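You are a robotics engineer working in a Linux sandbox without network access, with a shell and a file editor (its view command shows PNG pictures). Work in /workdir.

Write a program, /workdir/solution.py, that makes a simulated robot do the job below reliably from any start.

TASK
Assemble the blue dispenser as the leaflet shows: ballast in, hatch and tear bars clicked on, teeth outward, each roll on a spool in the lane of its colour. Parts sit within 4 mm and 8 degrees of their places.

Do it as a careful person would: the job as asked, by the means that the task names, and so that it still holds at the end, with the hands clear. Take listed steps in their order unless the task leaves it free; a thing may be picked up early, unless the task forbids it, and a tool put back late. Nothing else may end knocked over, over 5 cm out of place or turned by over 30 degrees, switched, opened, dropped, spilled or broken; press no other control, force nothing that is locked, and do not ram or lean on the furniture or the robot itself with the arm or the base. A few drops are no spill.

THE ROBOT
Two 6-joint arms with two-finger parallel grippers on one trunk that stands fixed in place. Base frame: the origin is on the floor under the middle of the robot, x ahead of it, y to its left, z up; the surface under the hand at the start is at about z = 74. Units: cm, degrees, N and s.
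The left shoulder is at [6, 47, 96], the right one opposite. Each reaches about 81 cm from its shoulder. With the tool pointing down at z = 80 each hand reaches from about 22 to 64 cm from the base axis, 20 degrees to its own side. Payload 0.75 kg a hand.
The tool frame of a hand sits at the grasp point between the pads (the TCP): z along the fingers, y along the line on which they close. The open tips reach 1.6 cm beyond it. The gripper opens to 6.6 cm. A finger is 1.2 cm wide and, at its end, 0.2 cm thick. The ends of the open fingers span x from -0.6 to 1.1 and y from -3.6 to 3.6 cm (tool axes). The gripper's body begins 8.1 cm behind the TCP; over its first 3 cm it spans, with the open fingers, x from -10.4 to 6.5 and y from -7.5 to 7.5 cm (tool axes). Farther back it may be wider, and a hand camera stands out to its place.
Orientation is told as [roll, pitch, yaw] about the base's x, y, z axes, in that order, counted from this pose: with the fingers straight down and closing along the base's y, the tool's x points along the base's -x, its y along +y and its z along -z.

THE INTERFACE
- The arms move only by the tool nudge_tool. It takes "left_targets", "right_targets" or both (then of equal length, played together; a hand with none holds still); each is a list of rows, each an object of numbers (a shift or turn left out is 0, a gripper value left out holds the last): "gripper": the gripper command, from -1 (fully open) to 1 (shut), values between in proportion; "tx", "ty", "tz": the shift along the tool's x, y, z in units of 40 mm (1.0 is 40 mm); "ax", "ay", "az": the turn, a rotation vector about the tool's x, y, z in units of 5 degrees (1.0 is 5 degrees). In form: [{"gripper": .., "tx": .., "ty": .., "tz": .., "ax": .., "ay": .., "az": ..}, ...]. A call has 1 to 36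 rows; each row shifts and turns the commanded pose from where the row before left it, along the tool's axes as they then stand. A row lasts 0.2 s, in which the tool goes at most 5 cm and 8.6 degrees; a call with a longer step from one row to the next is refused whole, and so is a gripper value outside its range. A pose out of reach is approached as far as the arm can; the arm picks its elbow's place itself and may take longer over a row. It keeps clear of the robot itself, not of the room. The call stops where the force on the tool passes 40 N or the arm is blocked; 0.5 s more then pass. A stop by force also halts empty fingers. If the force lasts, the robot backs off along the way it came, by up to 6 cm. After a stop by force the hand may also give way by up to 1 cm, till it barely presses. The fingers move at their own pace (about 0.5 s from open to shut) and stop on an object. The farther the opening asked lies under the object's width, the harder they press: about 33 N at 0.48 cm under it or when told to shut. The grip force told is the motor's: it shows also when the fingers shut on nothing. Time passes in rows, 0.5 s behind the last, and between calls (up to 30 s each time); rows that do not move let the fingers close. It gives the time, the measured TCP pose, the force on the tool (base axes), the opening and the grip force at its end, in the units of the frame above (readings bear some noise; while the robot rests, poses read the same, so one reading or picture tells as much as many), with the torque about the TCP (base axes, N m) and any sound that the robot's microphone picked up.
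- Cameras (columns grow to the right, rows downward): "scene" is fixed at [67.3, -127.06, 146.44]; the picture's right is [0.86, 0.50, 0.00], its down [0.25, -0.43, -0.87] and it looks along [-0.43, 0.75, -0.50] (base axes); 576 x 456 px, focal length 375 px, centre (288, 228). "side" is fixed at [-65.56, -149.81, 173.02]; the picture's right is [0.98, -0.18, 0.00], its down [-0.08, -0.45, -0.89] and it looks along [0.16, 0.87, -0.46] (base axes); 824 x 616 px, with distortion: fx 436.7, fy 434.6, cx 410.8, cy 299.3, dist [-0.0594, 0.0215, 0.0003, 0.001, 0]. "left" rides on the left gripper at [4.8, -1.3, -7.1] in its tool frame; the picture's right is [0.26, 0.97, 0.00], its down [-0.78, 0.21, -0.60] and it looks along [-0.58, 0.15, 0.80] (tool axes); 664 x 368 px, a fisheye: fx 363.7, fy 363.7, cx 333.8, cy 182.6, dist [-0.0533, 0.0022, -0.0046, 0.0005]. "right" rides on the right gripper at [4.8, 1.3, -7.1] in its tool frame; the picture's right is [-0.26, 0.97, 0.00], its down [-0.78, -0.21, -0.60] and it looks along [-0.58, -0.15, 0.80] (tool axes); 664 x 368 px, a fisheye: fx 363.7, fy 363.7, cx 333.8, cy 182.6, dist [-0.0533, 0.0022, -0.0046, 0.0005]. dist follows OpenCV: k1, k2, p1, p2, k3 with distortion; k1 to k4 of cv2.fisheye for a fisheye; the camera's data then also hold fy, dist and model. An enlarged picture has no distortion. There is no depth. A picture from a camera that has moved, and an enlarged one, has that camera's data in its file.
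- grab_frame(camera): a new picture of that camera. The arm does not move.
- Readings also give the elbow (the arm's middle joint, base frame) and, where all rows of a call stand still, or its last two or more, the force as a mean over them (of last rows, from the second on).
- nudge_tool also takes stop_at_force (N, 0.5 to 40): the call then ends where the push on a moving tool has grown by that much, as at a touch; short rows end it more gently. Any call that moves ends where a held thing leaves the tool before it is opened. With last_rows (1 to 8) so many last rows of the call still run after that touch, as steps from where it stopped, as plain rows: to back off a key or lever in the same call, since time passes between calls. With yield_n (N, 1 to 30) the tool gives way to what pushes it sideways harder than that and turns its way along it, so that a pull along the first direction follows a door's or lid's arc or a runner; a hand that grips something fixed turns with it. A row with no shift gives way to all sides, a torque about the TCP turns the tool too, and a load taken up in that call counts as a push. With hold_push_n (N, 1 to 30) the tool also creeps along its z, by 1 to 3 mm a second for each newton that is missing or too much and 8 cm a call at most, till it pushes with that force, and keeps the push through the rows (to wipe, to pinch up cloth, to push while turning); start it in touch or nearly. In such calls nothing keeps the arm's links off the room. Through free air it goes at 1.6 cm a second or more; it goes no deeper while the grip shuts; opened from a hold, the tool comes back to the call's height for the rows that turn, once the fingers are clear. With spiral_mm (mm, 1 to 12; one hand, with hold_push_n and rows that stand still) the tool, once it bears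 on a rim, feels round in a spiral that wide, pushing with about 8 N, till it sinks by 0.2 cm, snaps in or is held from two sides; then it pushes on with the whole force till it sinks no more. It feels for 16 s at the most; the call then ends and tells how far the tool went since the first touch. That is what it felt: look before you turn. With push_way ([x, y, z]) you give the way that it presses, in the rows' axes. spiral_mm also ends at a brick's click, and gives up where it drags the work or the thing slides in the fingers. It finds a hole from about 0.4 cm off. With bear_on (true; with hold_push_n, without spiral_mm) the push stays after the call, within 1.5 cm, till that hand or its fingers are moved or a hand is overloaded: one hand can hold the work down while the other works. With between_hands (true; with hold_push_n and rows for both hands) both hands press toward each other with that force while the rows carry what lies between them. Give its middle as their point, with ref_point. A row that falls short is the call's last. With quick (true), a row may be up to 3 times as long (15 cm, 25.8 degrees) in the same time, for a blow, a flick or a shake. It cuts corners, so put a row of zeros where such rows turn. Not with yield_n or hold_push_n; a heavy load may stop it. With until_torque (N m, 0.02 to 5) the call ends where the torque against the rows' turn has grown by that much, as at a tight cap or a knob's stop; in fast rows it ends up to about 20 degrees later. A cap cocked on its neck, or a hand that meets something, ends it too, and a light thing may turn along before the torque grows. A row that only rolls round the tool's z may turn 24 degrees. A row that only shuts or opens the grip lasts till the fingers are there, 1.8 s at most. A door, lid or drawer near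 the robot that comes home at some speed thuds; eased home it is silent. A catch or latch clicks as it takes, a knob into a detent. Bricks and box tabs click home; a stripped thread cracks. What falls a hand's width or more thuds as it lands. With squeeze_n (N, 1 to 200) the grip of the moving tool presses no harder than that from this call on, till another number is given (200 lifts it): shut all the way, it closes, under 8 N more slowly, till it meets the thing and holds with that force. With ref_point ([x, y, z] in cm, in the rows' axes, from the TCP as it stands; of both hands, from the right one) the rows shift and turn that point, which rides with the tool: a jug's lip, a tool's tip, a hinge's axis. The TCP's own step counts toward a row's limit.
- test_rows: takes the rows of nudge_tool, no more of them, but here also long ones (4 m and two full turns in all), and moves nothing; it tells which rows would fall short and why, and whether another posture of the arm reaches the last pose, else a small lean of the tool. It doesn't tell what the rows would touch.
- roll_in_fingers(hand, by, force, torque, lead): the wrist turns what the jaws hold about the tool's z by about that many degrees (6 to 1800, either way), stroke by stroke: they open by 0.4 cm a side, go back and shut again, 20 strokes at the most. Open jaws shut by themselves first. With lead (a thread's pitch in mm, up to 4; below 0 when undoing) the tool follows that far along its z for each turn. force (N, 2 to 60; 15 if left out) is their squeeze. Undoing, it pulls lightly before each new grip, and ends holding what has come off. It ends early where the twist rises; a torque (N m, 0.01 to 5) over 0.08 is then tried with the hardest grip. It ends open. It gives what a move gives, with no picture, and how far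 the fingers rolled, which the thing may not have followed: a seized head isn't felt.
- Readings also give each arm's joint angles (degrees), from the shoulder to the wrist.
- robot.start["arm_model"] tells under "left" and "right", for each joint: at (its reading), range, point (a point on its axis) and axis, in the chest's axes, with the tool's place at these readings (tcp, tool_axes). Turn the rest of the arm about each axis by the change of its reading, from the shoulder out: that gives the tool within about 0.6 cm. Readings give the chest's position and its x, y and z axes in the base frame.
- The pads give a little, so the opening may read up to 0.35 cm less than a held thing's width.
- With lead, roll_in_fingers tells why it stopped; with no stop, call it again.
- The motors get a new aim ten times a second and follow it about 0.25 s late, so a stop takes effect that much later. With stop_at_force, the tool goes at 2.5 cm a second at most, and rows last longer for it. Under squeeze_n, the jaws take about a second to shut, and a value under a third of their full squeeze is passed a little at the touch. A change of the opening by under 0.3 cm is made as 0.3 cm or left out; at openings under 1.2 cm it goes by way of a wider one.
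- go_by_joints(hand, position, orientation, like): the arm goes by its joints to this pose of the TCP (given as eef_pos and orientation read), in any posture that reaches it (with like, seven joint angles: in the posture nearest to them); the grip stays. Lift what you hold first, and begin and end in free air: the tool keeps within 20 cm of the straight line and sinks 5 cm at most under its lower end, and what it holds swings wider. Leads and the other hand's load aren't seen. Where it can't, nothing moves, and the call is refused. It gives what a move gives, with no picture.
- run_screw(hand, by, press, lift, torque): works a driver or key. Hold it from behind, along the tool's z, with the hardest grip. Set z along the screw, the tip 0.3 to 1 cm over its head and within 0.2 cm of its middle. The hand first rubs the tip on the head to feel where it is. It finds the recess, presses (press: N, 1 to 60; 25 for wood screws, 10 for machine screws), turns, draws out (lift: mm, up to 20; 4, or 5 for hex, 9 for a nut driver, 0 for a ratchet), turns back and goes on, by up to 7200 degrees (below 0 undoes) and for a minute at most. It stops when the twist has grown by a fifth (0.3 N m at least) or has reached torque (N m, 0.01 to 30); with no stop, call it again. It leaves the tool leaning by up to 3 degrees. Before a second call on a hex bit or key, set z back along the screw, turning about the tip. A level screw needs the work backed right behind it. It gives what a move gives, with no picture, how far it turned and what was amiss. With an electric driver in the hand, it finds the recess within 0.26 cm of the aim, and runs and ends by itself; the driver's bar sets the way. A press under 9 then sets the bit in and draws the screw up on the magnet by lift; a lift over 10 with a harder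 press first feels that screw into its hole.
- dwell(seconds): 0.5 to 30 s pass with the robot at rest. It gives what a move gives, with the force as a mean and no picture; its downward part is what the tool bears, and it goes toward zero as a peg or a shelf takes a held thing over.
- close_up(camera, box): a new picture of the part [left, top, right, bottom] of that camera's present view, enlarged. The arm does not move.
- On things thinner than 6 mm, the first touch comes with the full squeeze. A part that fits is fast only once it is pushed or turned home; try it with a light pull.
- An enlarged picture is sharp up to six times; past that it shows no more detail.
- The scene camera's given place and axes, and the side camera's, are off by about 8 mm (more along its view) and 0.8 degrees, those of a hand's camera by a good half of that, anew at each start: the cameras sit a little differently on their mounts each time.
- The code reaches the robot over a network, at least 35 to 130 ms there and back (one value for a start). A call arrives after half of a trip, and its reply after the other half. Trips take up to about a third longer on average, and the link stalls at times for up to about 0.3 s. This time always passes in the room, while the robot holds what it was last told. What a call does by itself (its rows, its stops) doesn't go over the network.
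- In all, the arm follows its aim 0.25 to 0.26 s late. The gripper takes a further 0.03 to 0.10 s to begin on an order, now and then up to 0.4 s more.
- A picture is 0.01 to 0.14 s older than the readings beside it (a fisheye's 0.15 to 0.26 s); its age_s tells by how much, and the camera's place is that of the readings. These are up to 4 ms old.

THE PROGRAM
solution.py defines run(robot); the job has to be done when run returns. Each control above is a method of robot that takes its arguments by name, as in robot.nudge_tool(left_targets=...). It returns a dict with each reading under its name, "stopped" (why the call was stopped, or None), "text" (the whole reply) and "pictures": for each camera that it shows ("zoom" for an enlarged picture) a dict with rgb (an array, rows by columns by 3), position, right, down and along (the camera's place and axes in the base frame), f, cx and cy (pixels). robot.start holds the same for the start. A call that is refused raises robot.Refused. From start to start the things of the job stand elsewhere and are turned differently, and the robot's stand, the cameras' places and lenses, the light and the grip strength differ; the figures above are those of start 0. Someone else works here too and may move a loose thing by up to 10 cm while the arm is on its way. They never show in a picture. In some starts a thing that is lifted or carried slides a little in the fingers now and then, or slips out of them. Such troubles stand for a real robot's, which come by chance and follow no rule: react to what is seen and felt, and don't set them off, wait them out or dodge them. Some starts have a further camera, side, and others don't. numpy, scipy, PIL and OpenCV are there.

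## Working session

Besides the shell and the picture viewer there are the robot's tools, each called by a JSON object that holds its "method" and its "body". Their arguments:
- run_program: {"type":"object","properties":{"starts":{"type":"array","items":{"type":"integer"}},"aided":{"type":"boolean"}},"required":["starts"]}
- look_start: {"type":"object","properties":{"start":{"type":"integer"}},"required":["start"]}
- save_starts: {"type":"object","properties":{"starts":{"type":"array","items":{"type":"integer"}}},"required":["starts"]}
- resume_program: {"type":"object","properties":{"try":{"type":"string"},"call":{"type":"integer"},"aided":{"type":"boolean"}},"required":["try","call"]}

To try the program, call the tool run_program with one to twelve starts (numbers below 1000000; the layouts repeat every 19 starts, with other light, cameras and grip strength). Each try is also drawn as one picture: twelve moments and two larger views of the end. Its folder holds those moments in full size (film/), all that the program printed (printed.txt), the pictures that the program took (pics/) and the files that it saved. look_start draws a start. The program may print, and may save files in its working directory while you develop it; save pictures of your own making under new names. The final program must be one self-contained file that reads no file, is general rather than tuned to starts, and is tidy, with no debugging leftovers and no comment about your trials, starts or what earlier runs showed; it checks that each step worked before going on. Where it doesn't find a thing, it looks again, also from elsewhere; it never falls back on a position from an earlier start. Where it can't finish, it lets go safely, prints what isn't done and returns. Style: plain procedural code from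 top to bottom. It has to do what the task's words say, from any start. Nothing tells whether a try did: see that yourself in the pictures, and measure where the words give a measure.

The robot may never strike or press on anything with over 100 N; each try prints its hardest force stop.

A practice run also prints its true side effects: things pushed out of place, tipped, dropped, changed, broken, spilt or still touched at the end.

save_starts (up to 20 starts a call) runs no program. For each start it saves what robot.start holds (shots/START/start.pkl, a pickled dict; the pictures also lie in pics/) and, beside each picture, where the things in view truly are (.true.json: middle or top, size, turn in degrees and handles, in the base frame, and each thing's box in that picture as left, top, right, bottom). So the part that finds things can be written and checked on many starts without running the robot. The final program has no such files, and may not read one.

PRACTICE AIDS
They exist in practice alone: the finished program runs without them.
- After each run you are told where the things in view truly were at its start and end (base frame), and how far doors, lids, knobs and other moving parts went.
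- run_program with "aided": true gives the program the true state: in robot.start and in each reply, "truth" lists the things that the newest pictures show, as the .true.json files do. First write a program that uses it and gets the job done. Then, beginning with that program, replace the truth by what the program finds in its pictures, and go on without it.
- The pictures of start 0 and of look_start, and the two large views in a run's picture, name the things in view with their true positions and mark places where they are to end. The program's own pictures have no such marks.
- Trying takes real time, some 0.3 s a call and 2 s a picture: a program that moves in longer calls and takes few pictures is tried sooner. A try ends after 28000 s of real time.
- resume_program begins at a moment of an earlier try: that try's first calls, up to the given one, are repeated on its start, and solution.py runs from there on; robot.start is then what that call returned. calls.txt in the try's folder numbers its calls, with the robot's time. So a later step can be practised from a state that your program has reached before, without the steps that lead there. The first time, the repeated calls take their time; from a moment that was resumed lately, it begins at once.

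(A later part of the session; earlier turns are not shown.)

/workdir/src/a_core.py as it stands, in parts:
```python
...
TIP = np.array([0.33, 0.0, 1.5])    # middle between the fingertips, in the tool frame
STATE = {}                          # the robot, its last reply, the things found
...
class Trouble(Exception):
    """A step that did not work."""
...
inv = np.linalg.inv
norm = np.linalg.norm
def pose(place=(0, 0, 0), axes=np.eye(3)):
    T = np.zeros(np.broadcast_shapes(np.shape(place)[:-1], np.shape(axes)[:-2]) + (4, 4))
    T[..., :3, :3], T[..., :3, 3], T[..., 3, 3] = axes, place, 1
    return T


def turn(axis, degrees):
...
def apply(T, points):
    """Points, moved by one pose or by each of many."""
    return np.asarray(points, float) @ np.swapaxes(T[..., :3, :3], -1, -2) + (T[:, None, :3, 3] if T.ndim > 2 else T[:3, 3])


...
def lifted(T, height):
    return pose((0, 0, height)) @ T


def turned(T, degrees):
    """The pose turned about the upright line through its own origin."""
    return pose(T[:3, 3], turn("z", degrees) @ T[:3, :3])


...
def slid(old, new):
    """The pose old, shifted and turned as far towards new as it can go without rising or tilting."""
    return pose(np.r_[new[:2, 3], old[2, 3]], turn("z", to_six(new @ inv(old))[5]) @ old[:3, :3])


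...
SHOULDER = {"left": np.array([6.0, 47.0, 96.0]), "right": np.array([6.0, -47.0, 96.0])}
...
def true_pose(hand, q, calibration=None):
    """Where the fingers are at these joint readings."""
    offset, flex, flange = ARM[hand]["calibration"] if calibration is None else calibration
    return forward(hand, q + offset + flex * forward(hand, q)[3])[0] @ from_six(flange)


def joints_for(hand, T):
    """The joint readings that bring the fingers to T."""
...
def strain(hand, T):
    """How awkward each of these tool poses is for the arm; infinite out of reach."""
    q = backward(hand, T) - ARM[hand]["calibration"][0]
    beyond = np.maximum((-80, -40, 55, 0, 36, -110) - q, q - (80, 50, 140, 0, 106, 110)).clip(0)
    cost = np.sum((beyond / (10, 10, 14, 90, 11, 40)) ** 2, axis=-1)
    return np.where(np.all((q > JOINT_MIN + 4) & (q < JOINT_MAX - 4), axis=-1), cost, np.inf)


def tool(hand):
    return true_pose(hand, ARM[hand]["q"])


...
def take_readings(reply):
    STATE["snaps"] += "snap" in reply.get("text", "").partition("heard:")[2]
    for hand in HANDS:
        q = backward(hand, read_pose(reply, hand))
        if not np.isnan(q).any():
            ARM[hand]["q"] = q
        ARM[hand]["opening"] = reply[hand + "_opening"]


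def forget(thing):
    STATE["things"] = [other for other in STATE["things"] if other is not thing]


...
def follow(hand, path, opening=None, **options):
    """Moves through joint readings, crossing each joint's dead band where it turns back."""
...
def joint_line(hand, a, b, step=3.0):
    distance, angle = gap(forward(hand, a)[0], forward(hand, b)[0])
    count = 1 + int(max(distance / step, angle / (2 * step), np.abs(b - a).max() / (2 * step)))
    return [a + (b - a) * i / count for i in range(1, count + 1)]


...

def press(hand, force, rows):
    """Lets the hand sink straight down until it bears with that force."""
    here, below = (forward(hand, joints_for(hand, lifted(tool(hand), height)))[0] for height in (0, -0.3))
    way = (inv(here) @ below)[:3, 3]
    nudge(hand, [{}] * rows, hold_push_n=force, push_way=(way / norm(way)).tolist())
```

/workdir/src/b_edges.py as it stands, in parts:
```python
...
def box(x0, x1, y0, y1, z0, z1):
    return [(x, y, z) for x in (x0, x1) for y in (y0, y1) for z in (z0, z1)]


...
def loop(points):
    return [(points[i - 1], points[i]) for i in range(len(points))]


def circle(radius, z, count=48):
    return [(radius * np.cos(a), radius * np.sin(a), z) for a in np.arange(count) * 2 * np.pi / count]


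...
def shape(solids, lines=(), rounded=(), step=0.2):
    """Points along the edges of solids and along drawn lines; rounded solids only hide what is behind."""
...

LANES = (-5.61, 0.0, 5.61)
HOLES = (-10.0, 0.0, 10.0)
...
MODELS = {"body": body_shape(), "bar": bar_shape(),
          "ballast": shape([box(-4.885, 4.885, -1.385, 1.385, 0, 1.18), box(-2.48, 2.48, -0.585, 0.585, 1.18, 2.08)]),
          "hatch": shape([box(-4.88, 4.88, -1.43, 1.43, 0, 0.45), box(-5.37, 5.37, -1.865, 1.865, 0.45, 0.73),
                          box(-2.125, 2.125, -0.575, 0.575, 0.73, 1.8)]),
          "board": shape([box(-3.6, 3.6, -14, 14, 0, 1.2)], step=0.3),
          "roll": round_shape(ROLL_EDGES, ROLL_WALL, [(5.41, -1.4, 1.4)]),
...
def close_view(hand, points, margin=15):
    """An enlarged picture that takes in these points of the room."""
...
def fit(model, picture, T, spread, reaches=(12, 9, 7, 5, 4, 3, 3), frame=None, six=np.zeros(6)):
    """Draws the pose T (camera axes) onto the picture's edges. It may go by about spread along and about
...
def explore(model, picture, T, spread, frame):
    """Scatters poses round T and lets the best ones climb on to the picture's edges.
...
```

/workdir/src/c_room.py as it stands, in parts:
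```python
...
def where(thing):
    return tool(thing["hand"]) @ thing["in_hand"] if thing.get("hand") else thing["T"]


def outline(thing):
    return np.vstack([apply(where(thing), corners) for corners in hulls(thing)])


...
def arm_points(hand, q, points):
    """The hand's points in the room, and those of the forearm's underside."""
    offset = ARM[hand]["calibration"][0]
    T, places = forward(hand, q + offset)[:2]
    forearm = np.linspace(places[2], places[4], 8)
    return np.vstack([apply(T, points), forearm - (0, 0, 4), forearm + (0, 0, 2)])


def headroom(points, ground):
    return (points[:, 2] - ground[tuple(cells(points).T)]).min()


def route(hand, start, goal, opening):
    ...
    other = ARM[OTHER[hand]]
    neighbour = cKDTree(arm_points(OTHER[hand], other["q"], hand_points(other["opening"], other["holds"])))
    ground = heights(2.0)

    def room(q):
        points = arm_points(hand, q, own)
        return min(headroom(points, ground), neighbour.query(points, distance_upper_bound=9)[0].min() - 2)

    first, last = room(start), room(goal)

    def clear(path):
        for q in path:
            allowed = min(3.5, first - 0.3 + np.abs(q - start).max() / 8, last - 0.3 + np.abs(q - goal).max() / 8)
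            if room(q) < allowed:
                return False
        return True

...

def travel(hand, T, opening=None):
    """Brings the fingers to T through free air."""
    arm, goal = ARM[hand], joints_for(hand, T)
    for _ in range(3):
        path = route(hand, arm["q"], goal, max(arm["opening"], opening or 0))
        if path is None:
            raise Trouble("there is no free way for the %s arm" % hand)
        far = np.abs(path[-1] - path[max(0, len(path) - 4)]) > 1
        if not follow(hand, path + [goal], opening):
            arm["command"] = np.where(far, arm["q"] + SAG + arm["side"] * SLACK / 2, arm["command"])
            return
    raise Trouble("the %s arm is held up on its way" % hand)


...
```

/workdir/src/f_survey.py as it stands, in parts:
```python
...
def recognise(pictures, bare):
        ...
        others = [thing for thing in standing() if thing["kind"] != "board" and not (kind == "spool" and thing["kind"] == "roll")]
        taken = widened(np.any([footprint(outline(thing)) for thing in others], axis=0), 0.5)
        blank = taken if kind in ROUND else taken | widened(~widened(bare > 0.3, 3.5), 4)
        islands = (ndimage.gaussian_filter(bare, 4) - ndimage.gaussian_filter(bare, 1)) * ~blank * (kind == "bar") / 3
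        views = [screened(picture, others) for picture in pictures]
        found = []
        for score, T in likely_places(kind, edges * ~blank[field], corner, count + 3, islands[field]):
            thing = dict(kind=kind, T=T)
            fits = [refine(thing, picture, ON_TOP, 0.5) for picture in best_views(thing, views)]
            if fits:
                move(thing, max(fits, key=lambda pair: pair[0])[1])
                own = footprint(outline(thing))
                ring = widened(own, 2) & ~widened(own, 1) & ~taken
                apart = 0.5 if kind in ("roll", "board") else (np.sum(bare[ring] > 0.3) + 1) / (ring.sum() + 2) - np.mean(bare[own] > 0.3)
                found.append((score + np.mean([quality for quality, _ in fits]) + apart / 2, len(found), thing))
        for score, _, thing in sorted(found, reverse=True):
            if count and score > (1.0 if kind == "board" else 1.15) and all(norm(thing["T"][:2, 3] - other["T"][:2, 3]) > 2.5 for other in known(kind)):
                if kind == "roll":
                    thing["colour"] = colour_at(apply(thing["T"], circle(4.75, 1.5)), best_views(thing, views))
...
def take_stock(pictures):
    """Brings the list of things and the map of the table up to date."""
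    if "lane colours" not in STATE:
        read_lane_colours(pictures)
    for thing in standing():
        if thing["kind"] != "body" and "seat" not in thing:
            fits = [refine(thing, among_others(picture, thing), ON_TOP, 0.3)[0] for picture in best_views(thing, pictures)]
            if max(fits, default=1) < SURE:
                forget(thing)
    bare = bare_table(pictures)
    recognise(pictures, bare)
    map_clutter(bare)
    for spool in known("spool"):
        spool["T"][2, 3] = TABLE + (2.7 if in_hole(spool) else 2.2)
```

```bash
cd /workdir && cat > src/e_look.py <<'EOF'


# ---------------------------------------------------------------- close looks at known things

ON_TOP = np.array([0.5, 0.5, 0.12, 0.4, 0.4, 5])     # how far a thing may be from where it is expected
UNSETTLED = np.array([0.3, 0.3, 0.3, 4, 4, 4])
IN_HAND = np.array([0.3, 0.06, 0.3, 2, 6, 2])        # this one in the axes of the fingertips
SURE = 0.45                                          # the least share of matching edges in a fit that can be trusted


def screened(picture, things):
    """The picture, knowing that these things hide what lies behind them."""
    screens = [(inv(where(thing)) @ picture["camera"], MODELS[thing["kind"]]["planes"]) for thing in things]
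    return dict(picture, screens=picture["screens"] + screens)


def among_others(picture, thing):
    """The picture, knowing what may stand before a thing."""
    line = np.linspace(picture["camera"][:3, 3], where(thing)[:3, 3], 8)
    return screened(picture, [other for other in STATE["things"] if other is not thing and other["kind"] != "board"
                              and norm(line - where(other)[:3, 3], axis=1).min() < 16])


def best_fit(fits):
    return max(fits, key=lambda pair: pair[0])


def refine(kind, T, picture, spread, frame=None):
    """Fits a thing that may have gone from T by about spread, along and about the axes of a frame.
    Returns the match and its pose."""
    model, to_camera = MODELS[kind], inv(picture["camera"])
    T, frame = to_camera @ T, to_camera @ (pose(T[:3, 3]) if frame is None else frame)
    reaches = (12, 9, 7, 5, 4, 3, 4) if picture["f"] / norm(T[:3, 3]) > 20 else (4, 3, 3, 2)
    starts = [*explore(model, picture, T, spread, frame)[:5:2], np.zeros(6)]
    quality, found = best_fit(fit(model, picture, T, spread, reaches, frame, six) for six in starts)
    return quality, picture["camera"] @ found


def move(thing, T):
    """Notes a standing thing's new place; the parts that sit in the body go with it."""
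    thing["T"] = T if thing.get("fallen") else slid(thing["T"], T)
    for part in STATE["things"] if thing["kind"] == "body" else ():
        if "seat" in part:
            part["T"] = thing["T"] @ part["seat"]


def see_standing(thing, picture):
    """The pose of a standing thing as this picture shows it."""
    kind, picture, spread = thing["kind"], among_others(picture, thing), UNSETTLED if thing.get("fallen") else ON_TOP
    guesses = [thing["T"]] + [turned(thing["T"], 180)] * (kind == "bar" and not thing.get("fallen"))
    fits = [refine(kind, T, picture, spread) for T in guesses]
    if best_fit(fits)[0] < SURE + 0.2:
        fits += [refine(kind, T, picture, spread * (2.5, 2.5, 1, 1, 1, 2.5)) for T in guesses]
    quality, T = best_fit(fits)
    if quality < SURE:
        if kind != "body":
            forget(thing)
        raise Trouble("the %s is not where it was" % kind)
    move(thing, T)
    return T


def squared(thing):
    """How a held thing lies in the tool frame when the pads bear flat on it."""
    T, hold = thing["in_hand"], thing["hold"]
    line = T[:3, hold["axis"]]
    T = pose(TIP, Rotation.align_vectors([(0, np.sign(line[1]), 0)], [line])[0].as_matrix()) @ pose(-TIP) @ T
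    return pose((0, -apply(T, hold["point"])[1], 0)) @ T


def see_held(thing, picture=None):
    """Measures how a thing lies in the fingers, between which it may have slid or swung."""
    hand, kind = thing["hand"], thing["kind"]
    thing["in_hand"] = squared(thing)
    picture, tips = among_others(picture or close_view(hand, outline(thing)), thing), tool(hand) @ pose(TIP)
    fits = [refine(kind, where(thing), picture, IN_HAND, tips)]
    for swing in (0, 20, -20, 45, -45, 70, -70):
        if best_fit(fits)[0] < SURE + (0.2 if abs(swing) < 30 else 0):
            T = tips @ pose(axes=turn("y", swing)) @ inv(tips) @ where(thing)
            fits.append(refine(kind, T, picture, 2 * IN_HAND, tips))
    quality, T = best_fit(fits)
    if quality < SURE - 0.1:
        raise Trouble("the %s cannot be made out in the fingers" % kind)
    thing["in_hand"] = inv(tool(hand)) @ T
EOF
python3 - <<'EOF'
p='/workdir/src/c_room.py'; s=open(p).read()
a=s.index('    first, last = room(start), room(goal)'); b=s.index('def travel')
s=s[:a]+'''    def rising(q):
        """The way straight up from q until the hand is over everything near it."""
        T, path = true_pose(hand, q), [q]
        while headroom(arm_points(hand, path[-1], own), ground) < 2.5 and len(path) < 12 \\
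                and strain(hand, lifted(T, len(path))) < np.inf:
            path.append(joints_for(hand, lifted(T, len(path))))
        return path

    def raised(q, height):
        T = true_pose(hand, q)
        inward = np.r_[(SHOULDER[hand] - T[:3, 3])[:2], 0]
        options = [pose(inward / norm(inward) * pull + (0, 0, height)) @ T for pull in (0, 2, 5, 9)]
        return next((joints_for(hand, option) for option in options if strain(hand, option) < np.inf), q)

    leaving, arriving = rising(start), rising(goal)[::-1]
    start, goal = leaving[-1], arriving[0]
    first, last = room(start) - 0.3, room(goal) - 0.3
    ways = [[]] + [[raised(start, up), raised(goal, over)] for up, over in ((3, 3), (7, 7), (12, 4), (4, 12), (13, 13), (19, 19))]
    for lean, height in itertools.product(((0, 80), (-20, 95), (10, 60)), (6, 12)):
        ways.append([raised(start, height)] + [np.r_[q[0], lean, q[3], 90, q[5]] for q in (start, goal)] + [raised(goal, height)])
    for way in ways:
        stops = [start] + way + [goal]
        path = [q for a, b in zip(stops, stops[1:]) for q in joint_line(hand, a, b)]
        if all(room(q) > min(3.5, first + np.abs(q - start).max() / 8, last + np.abs(q - goal).max() / 8) for q in path):
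            return leaving[1:] + path + arriving
    return None


'''+s[b:]
s=s.replace('''        far = np.abs(path[-1] - path[max(0, len(path) - 4)]) > 1
        if not follow(hand, path + [goal], opening):''','''        far = np.abs(path[-1] - path[max(0, len(path) - 5)]) > 1
        if not follow(hand, path, opening):''')
open(p,'w').write(s)

p='/workdir/src/b_edges.py'; s=open(p).read()
s=s.replace('''          "board": shape([box(-3.6, 3.6, -14, 14, 0, 1.2)], step=0.3),''','''          "board": board_shape(),''')
s=s.replace('''LANES = (''','''def board_shape():
    rims = [line for y in HOLES for line in loop(np.add(circle(0.45, 1.2, 24), (0, y, 0)))]
    return shape([box(-3.6, 3.6, -14, 14, 0, 1.2)], rims, step=0.3)


LANES = (''')
open(p,'w').write(s)

p='/workdir/src/a_core.py'; s=open(p).read()
s=s.replace('''    STATE["snaps"] += "snap" in reply.get("text", "").partition("heard:")[2]
''','''    heard = reply.get("text", "").partition("heard:")[2].partition("\\n")[0]
    if "snap" in heard or "pop" in heard:
        STATE["snapped"] = heard.rfind("snap") > heard.rfind("pop")
''')
s=s.replace("\n\n\n\ndef press","\n\n\ndef press")
open(p,'w').write(s)
p='/workdir/src/d_calib.py'; s=open(p).read()
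s=s.replace("snaps=0","snapped=False")
open(p,'w').write(s)
p='/workdir/src/f_survey.py'; s=open(p).read()
s=s.replace('''fits = [refine(thing, picture, ON_TOP, 0.5) for''','''fits = [refine(kind, T, picture, ON_TOP) for''')
s=s.replace('''move(thing, max(fits, key=lambda pair: pair[0])[1])''','''move(thing, best_fit(fits)[1])''')
s=s.replace('''refine(thing, among_others(picture, thing), ON_TOP, 0.3)[0]''','''refine(thing["kind"], thing["T"], among_others(picture, thing), ON_TOP)[0]''')
open(p,'w').write(s)
EOF
cat ts.py; echo ------; cat ts3.py; echo -----; cat off2.py; grep -h "heard" runs/0*/trace.txt runs/0*/printed.txt | sed 's/.*heard/heard/; s/|.*//' | sort | uniq -c
```

```text
exec(open('ld.py').read())
import time,lay
def setup_run(run,s,cp=None):
    L=load(run,s)
    f=sorted(glob.glob(rundir(run,s)+'/cp_*.pkl'))[0] if cp is None else rundir(run,s)+'/cp_%04d.pkl'%cp
    arm,state,n=pickle.load(open(f,'rb'));ARM.update(arm);STATE.clear();STATE.update(state)
    return L
def ortho(P,z=TABLE,tr=lambda p:p['rgb']):
    st=np.array([np.where(s[...,None],r,np.nan) for r,s in (on_plan(p,tr(p).astype(np.float32),z) for p in P)])
    return np.nan_to_num(np.nanmedian(st,0)),(~np.isnan(st[...,0])).sum(0)
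def viewgrid(a): return np.ascontiguousarray(a[20:200,20:310][::-1,::-1])
if __name__=='__main__':
  ims=[]
  for s in range(10):
    L=setup_run(19,s);P=[pic(e) for e in L if e['kind']=='pic' and e['tag']=='survey']
    o,n=ortho(P);ims.append(viewgrid(o[...,::-1]).astype(np.uint8))
    if s<2: ims.append(viewgrid(cv2.applyColorMap((n*40).clip(0,255).astype(np.uint8),cv2.COLORMAP_JET)))
  mont(ims,'v/a.png',3,620)
------
exec(open('th.py').read())
def NOTE(t,sc,q,ap):
    k,T=t['kind'],t['T']
    d=min(TR,key=lambda t:norm(t[1][:2]-T[:2,3])+(0 if t[0]==k else 1));ok=norm(d[1][:2]-T[:2,3])<2
    if ok and d[0]==k: good.setdefault(k,[]).append(round(sc+q+ap/2,2))
    else: bad.setdefault(k,[]).append((round(sc+q+ap/2,2),'%s[%d,%d]'%(d[0] if ok else '',*T[:2,3])))
ims=[]
for s in map(int,sys.argv[3:]):
    L=setup_run(sys.argv[1],s);P=[pic(e) for e in L if e['kind']=='pic' and e['tag']=='survey'];TR=truths(s);body=STATE['things'][0];good={};bad={}
    STATE['clutter']=STATE['clutter']*1.;t0=time.time();read_lane_colours(P);b=bare_table(P);recognise(P,b);map_clutter(b)
    print(s,'%.0fs'%(time.time()-t0),len(STATE['things']),[t['lane'] for t in sorted(known('roll'),key=lambda t:[n[3] for n in TR if n[0]=='roll' and norm(n[1][:2]-t['T'][:2,3])<2])],' | '.join('%s %.2f/%d %.2f%s'%(k,min(good.get(k,[0])),len(good.get(k,[])),*max(bad.get(k,[(0,'')]))) for k in WANTED))
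    o,n=ortho(P);h=heights(0)-TABLE;o=o*.6+np.dstack([np.minimum(h*12,100)+20*(h>0),STATE['tabletop']*40,0*h]);ims.append(viewgrid(o[...,::-1]).clip(0,255).astype(np.uint8))
mont(ims,sys.argv[2],5,390)
-----
exec(open('th.py').read())
def setup(s):
    STATE.clear();STATE.update(things=[],random=np.random.default_rng(0))
    for h in HANDS: ARM[h]=dict(calibration=np.array([np.zeros(6),FLEX,np.zeros(6)]),holds=None,opening=6.6,q=np.array([0,0,90,0,90,0.]))
    seen=[]
    for k,c,yaw,name in truths(s):
        z=c[2] if k in ROUND else 74.13 if k=='body' else 74
        t=dict(kind=k,T=flat(c[0],c[1],yaw,z),name=name)
        if k=='bar': t['T']=t['T']@pose((0,.3,0))
        if k=='roll': t['lane']=['cream','purple','red'].index(name.split()[0])
        STATE['things'].append(t)
    STATE['clutter']=TABLE+np.where(PLAN[...,0]<18.5,9.5,0.)
    STATE['tabletop']=footprint(np.vstack([outline(t) for t in standing()]))
def tl(o): return '%s%d/%d%s'%(o[1][0],round(np.degrees(np.arccos(min(1,abs(o[2]['G'][2,2]))))),round(o[2]['width']*10),'!'*o[2]['rough'])
def sim(t,goals,things,extra):
    out=[]
    for _ in range(8):
        try: pick,act,arg=plan(t,goals,things,extra)
        except Trouble as e: t['hand']=None;return ' '.join(out)+' NONE %s'%e
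        if not t.get('hand'):
            out.append('%s(%.0f)'%(tl(pick),pick[0]));t.update(hand=pick[1],hold=pick[2],in_hand=inv(pick[2]['G']));continue
        if act=='place':
            T=goals[arg]@inv(t['in_hand']);out.append('=%.0f/%.0f'%(np.degrees(np.arccos(-T[2,2])),effort(t['hand'],T)));t['T']=goals[arg];t['hand']=None;return ' '.join(out)
        if act=='put down': t['T']=arg;t['hand']=None;out.append('>[%d,%d]'%tuple(arg[:2,3]))
        else:
            t0=time.time()
            try: T,spin,hold=meeting(t,arg)
            except Trouble as e: t['hand']=None;return ' '.join(out)+' NOMEET'
            g=t['hand'];o=OTHER[g]
            out.append('pass[%d,%d,%d top%.0f s%.0f,%.0f %.0fs]'%(*T[:3,3],np.degrees(np.arccos((T@spin)[2,1])),strain(g,T@inv(t['in_hand'])),strain(o,T@spin@hold['G']),time.time()-t0))
            t.update(hand=o,hold=hold,in_hand=inv(hold['G']))
    t['hand']=None
    return ' '.join(out)+' LOOP'
if __name__=='__main__':
  for s in map(int,sys.argv[1:]):
    t0=time.time();setup(s);body=known('body')[0];B=body['T'];o=[]
    t=known('ballast')[0];o.append('W '+sim(t,alike('ballast',B@pose((0,-5.36,2.3))),standing(t),.4));t['T']=B@pose((0,-5.36,1.05))
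    t=known('hatch')[0];o.append('H '+sim(t,alike('hatch',B@pose((0,-5.36,3.34))),standing(t),.6))
    left=list(LANES)
    for t in sorted(known('bar'),key=lambda t:t['T'][0,3]):
        G=np.array([B@pose((x,-9.525,6.99)) for x in left]);o.append('B '+sim(t,G,standing(t),.8));left.pop(int(norm(G[:,:3,3]-t['T'][:3,3],axis=1).argmin()))
    board=known('board')[0]
    for t in sorted(known('roll'),key=lambda t:t['lane']):
        S=[x for x in known('spool') if x['T'][2,3]>76.5]
        if not S:
            sp=known('spool')[0];G=np.vstack([alike('spool',board['T']@pose((0,y,2.7))) for y in HOLES]);o.append('S '+sim(sp,G,standing(sp),1));S=[sp]
        G=np.vstack([alike('roll',lifted(x['T'],1.3)) for x in S]);o.append('\n    R '+sim(t,G,standing(t),1.5))
        sp=min(S,key=lambda x:norm(x['T'][:2,3]-t['T'][:2,3]));STATE['things']=standing(sp);t['kind']='reel';t['T']=sp['T']
        G=either_way_up(B@pose((LANES[t['lane']],3.77,6.92),turn('y',90)));o.append('L '+sim(t,G,standing(t),1.0))
    print(s,'%.0fs'%(time.time()-t0),' | '.join(o),flush=True)
      1 heard: pop 
      2 heard: snap
      4 heard: snap 
```

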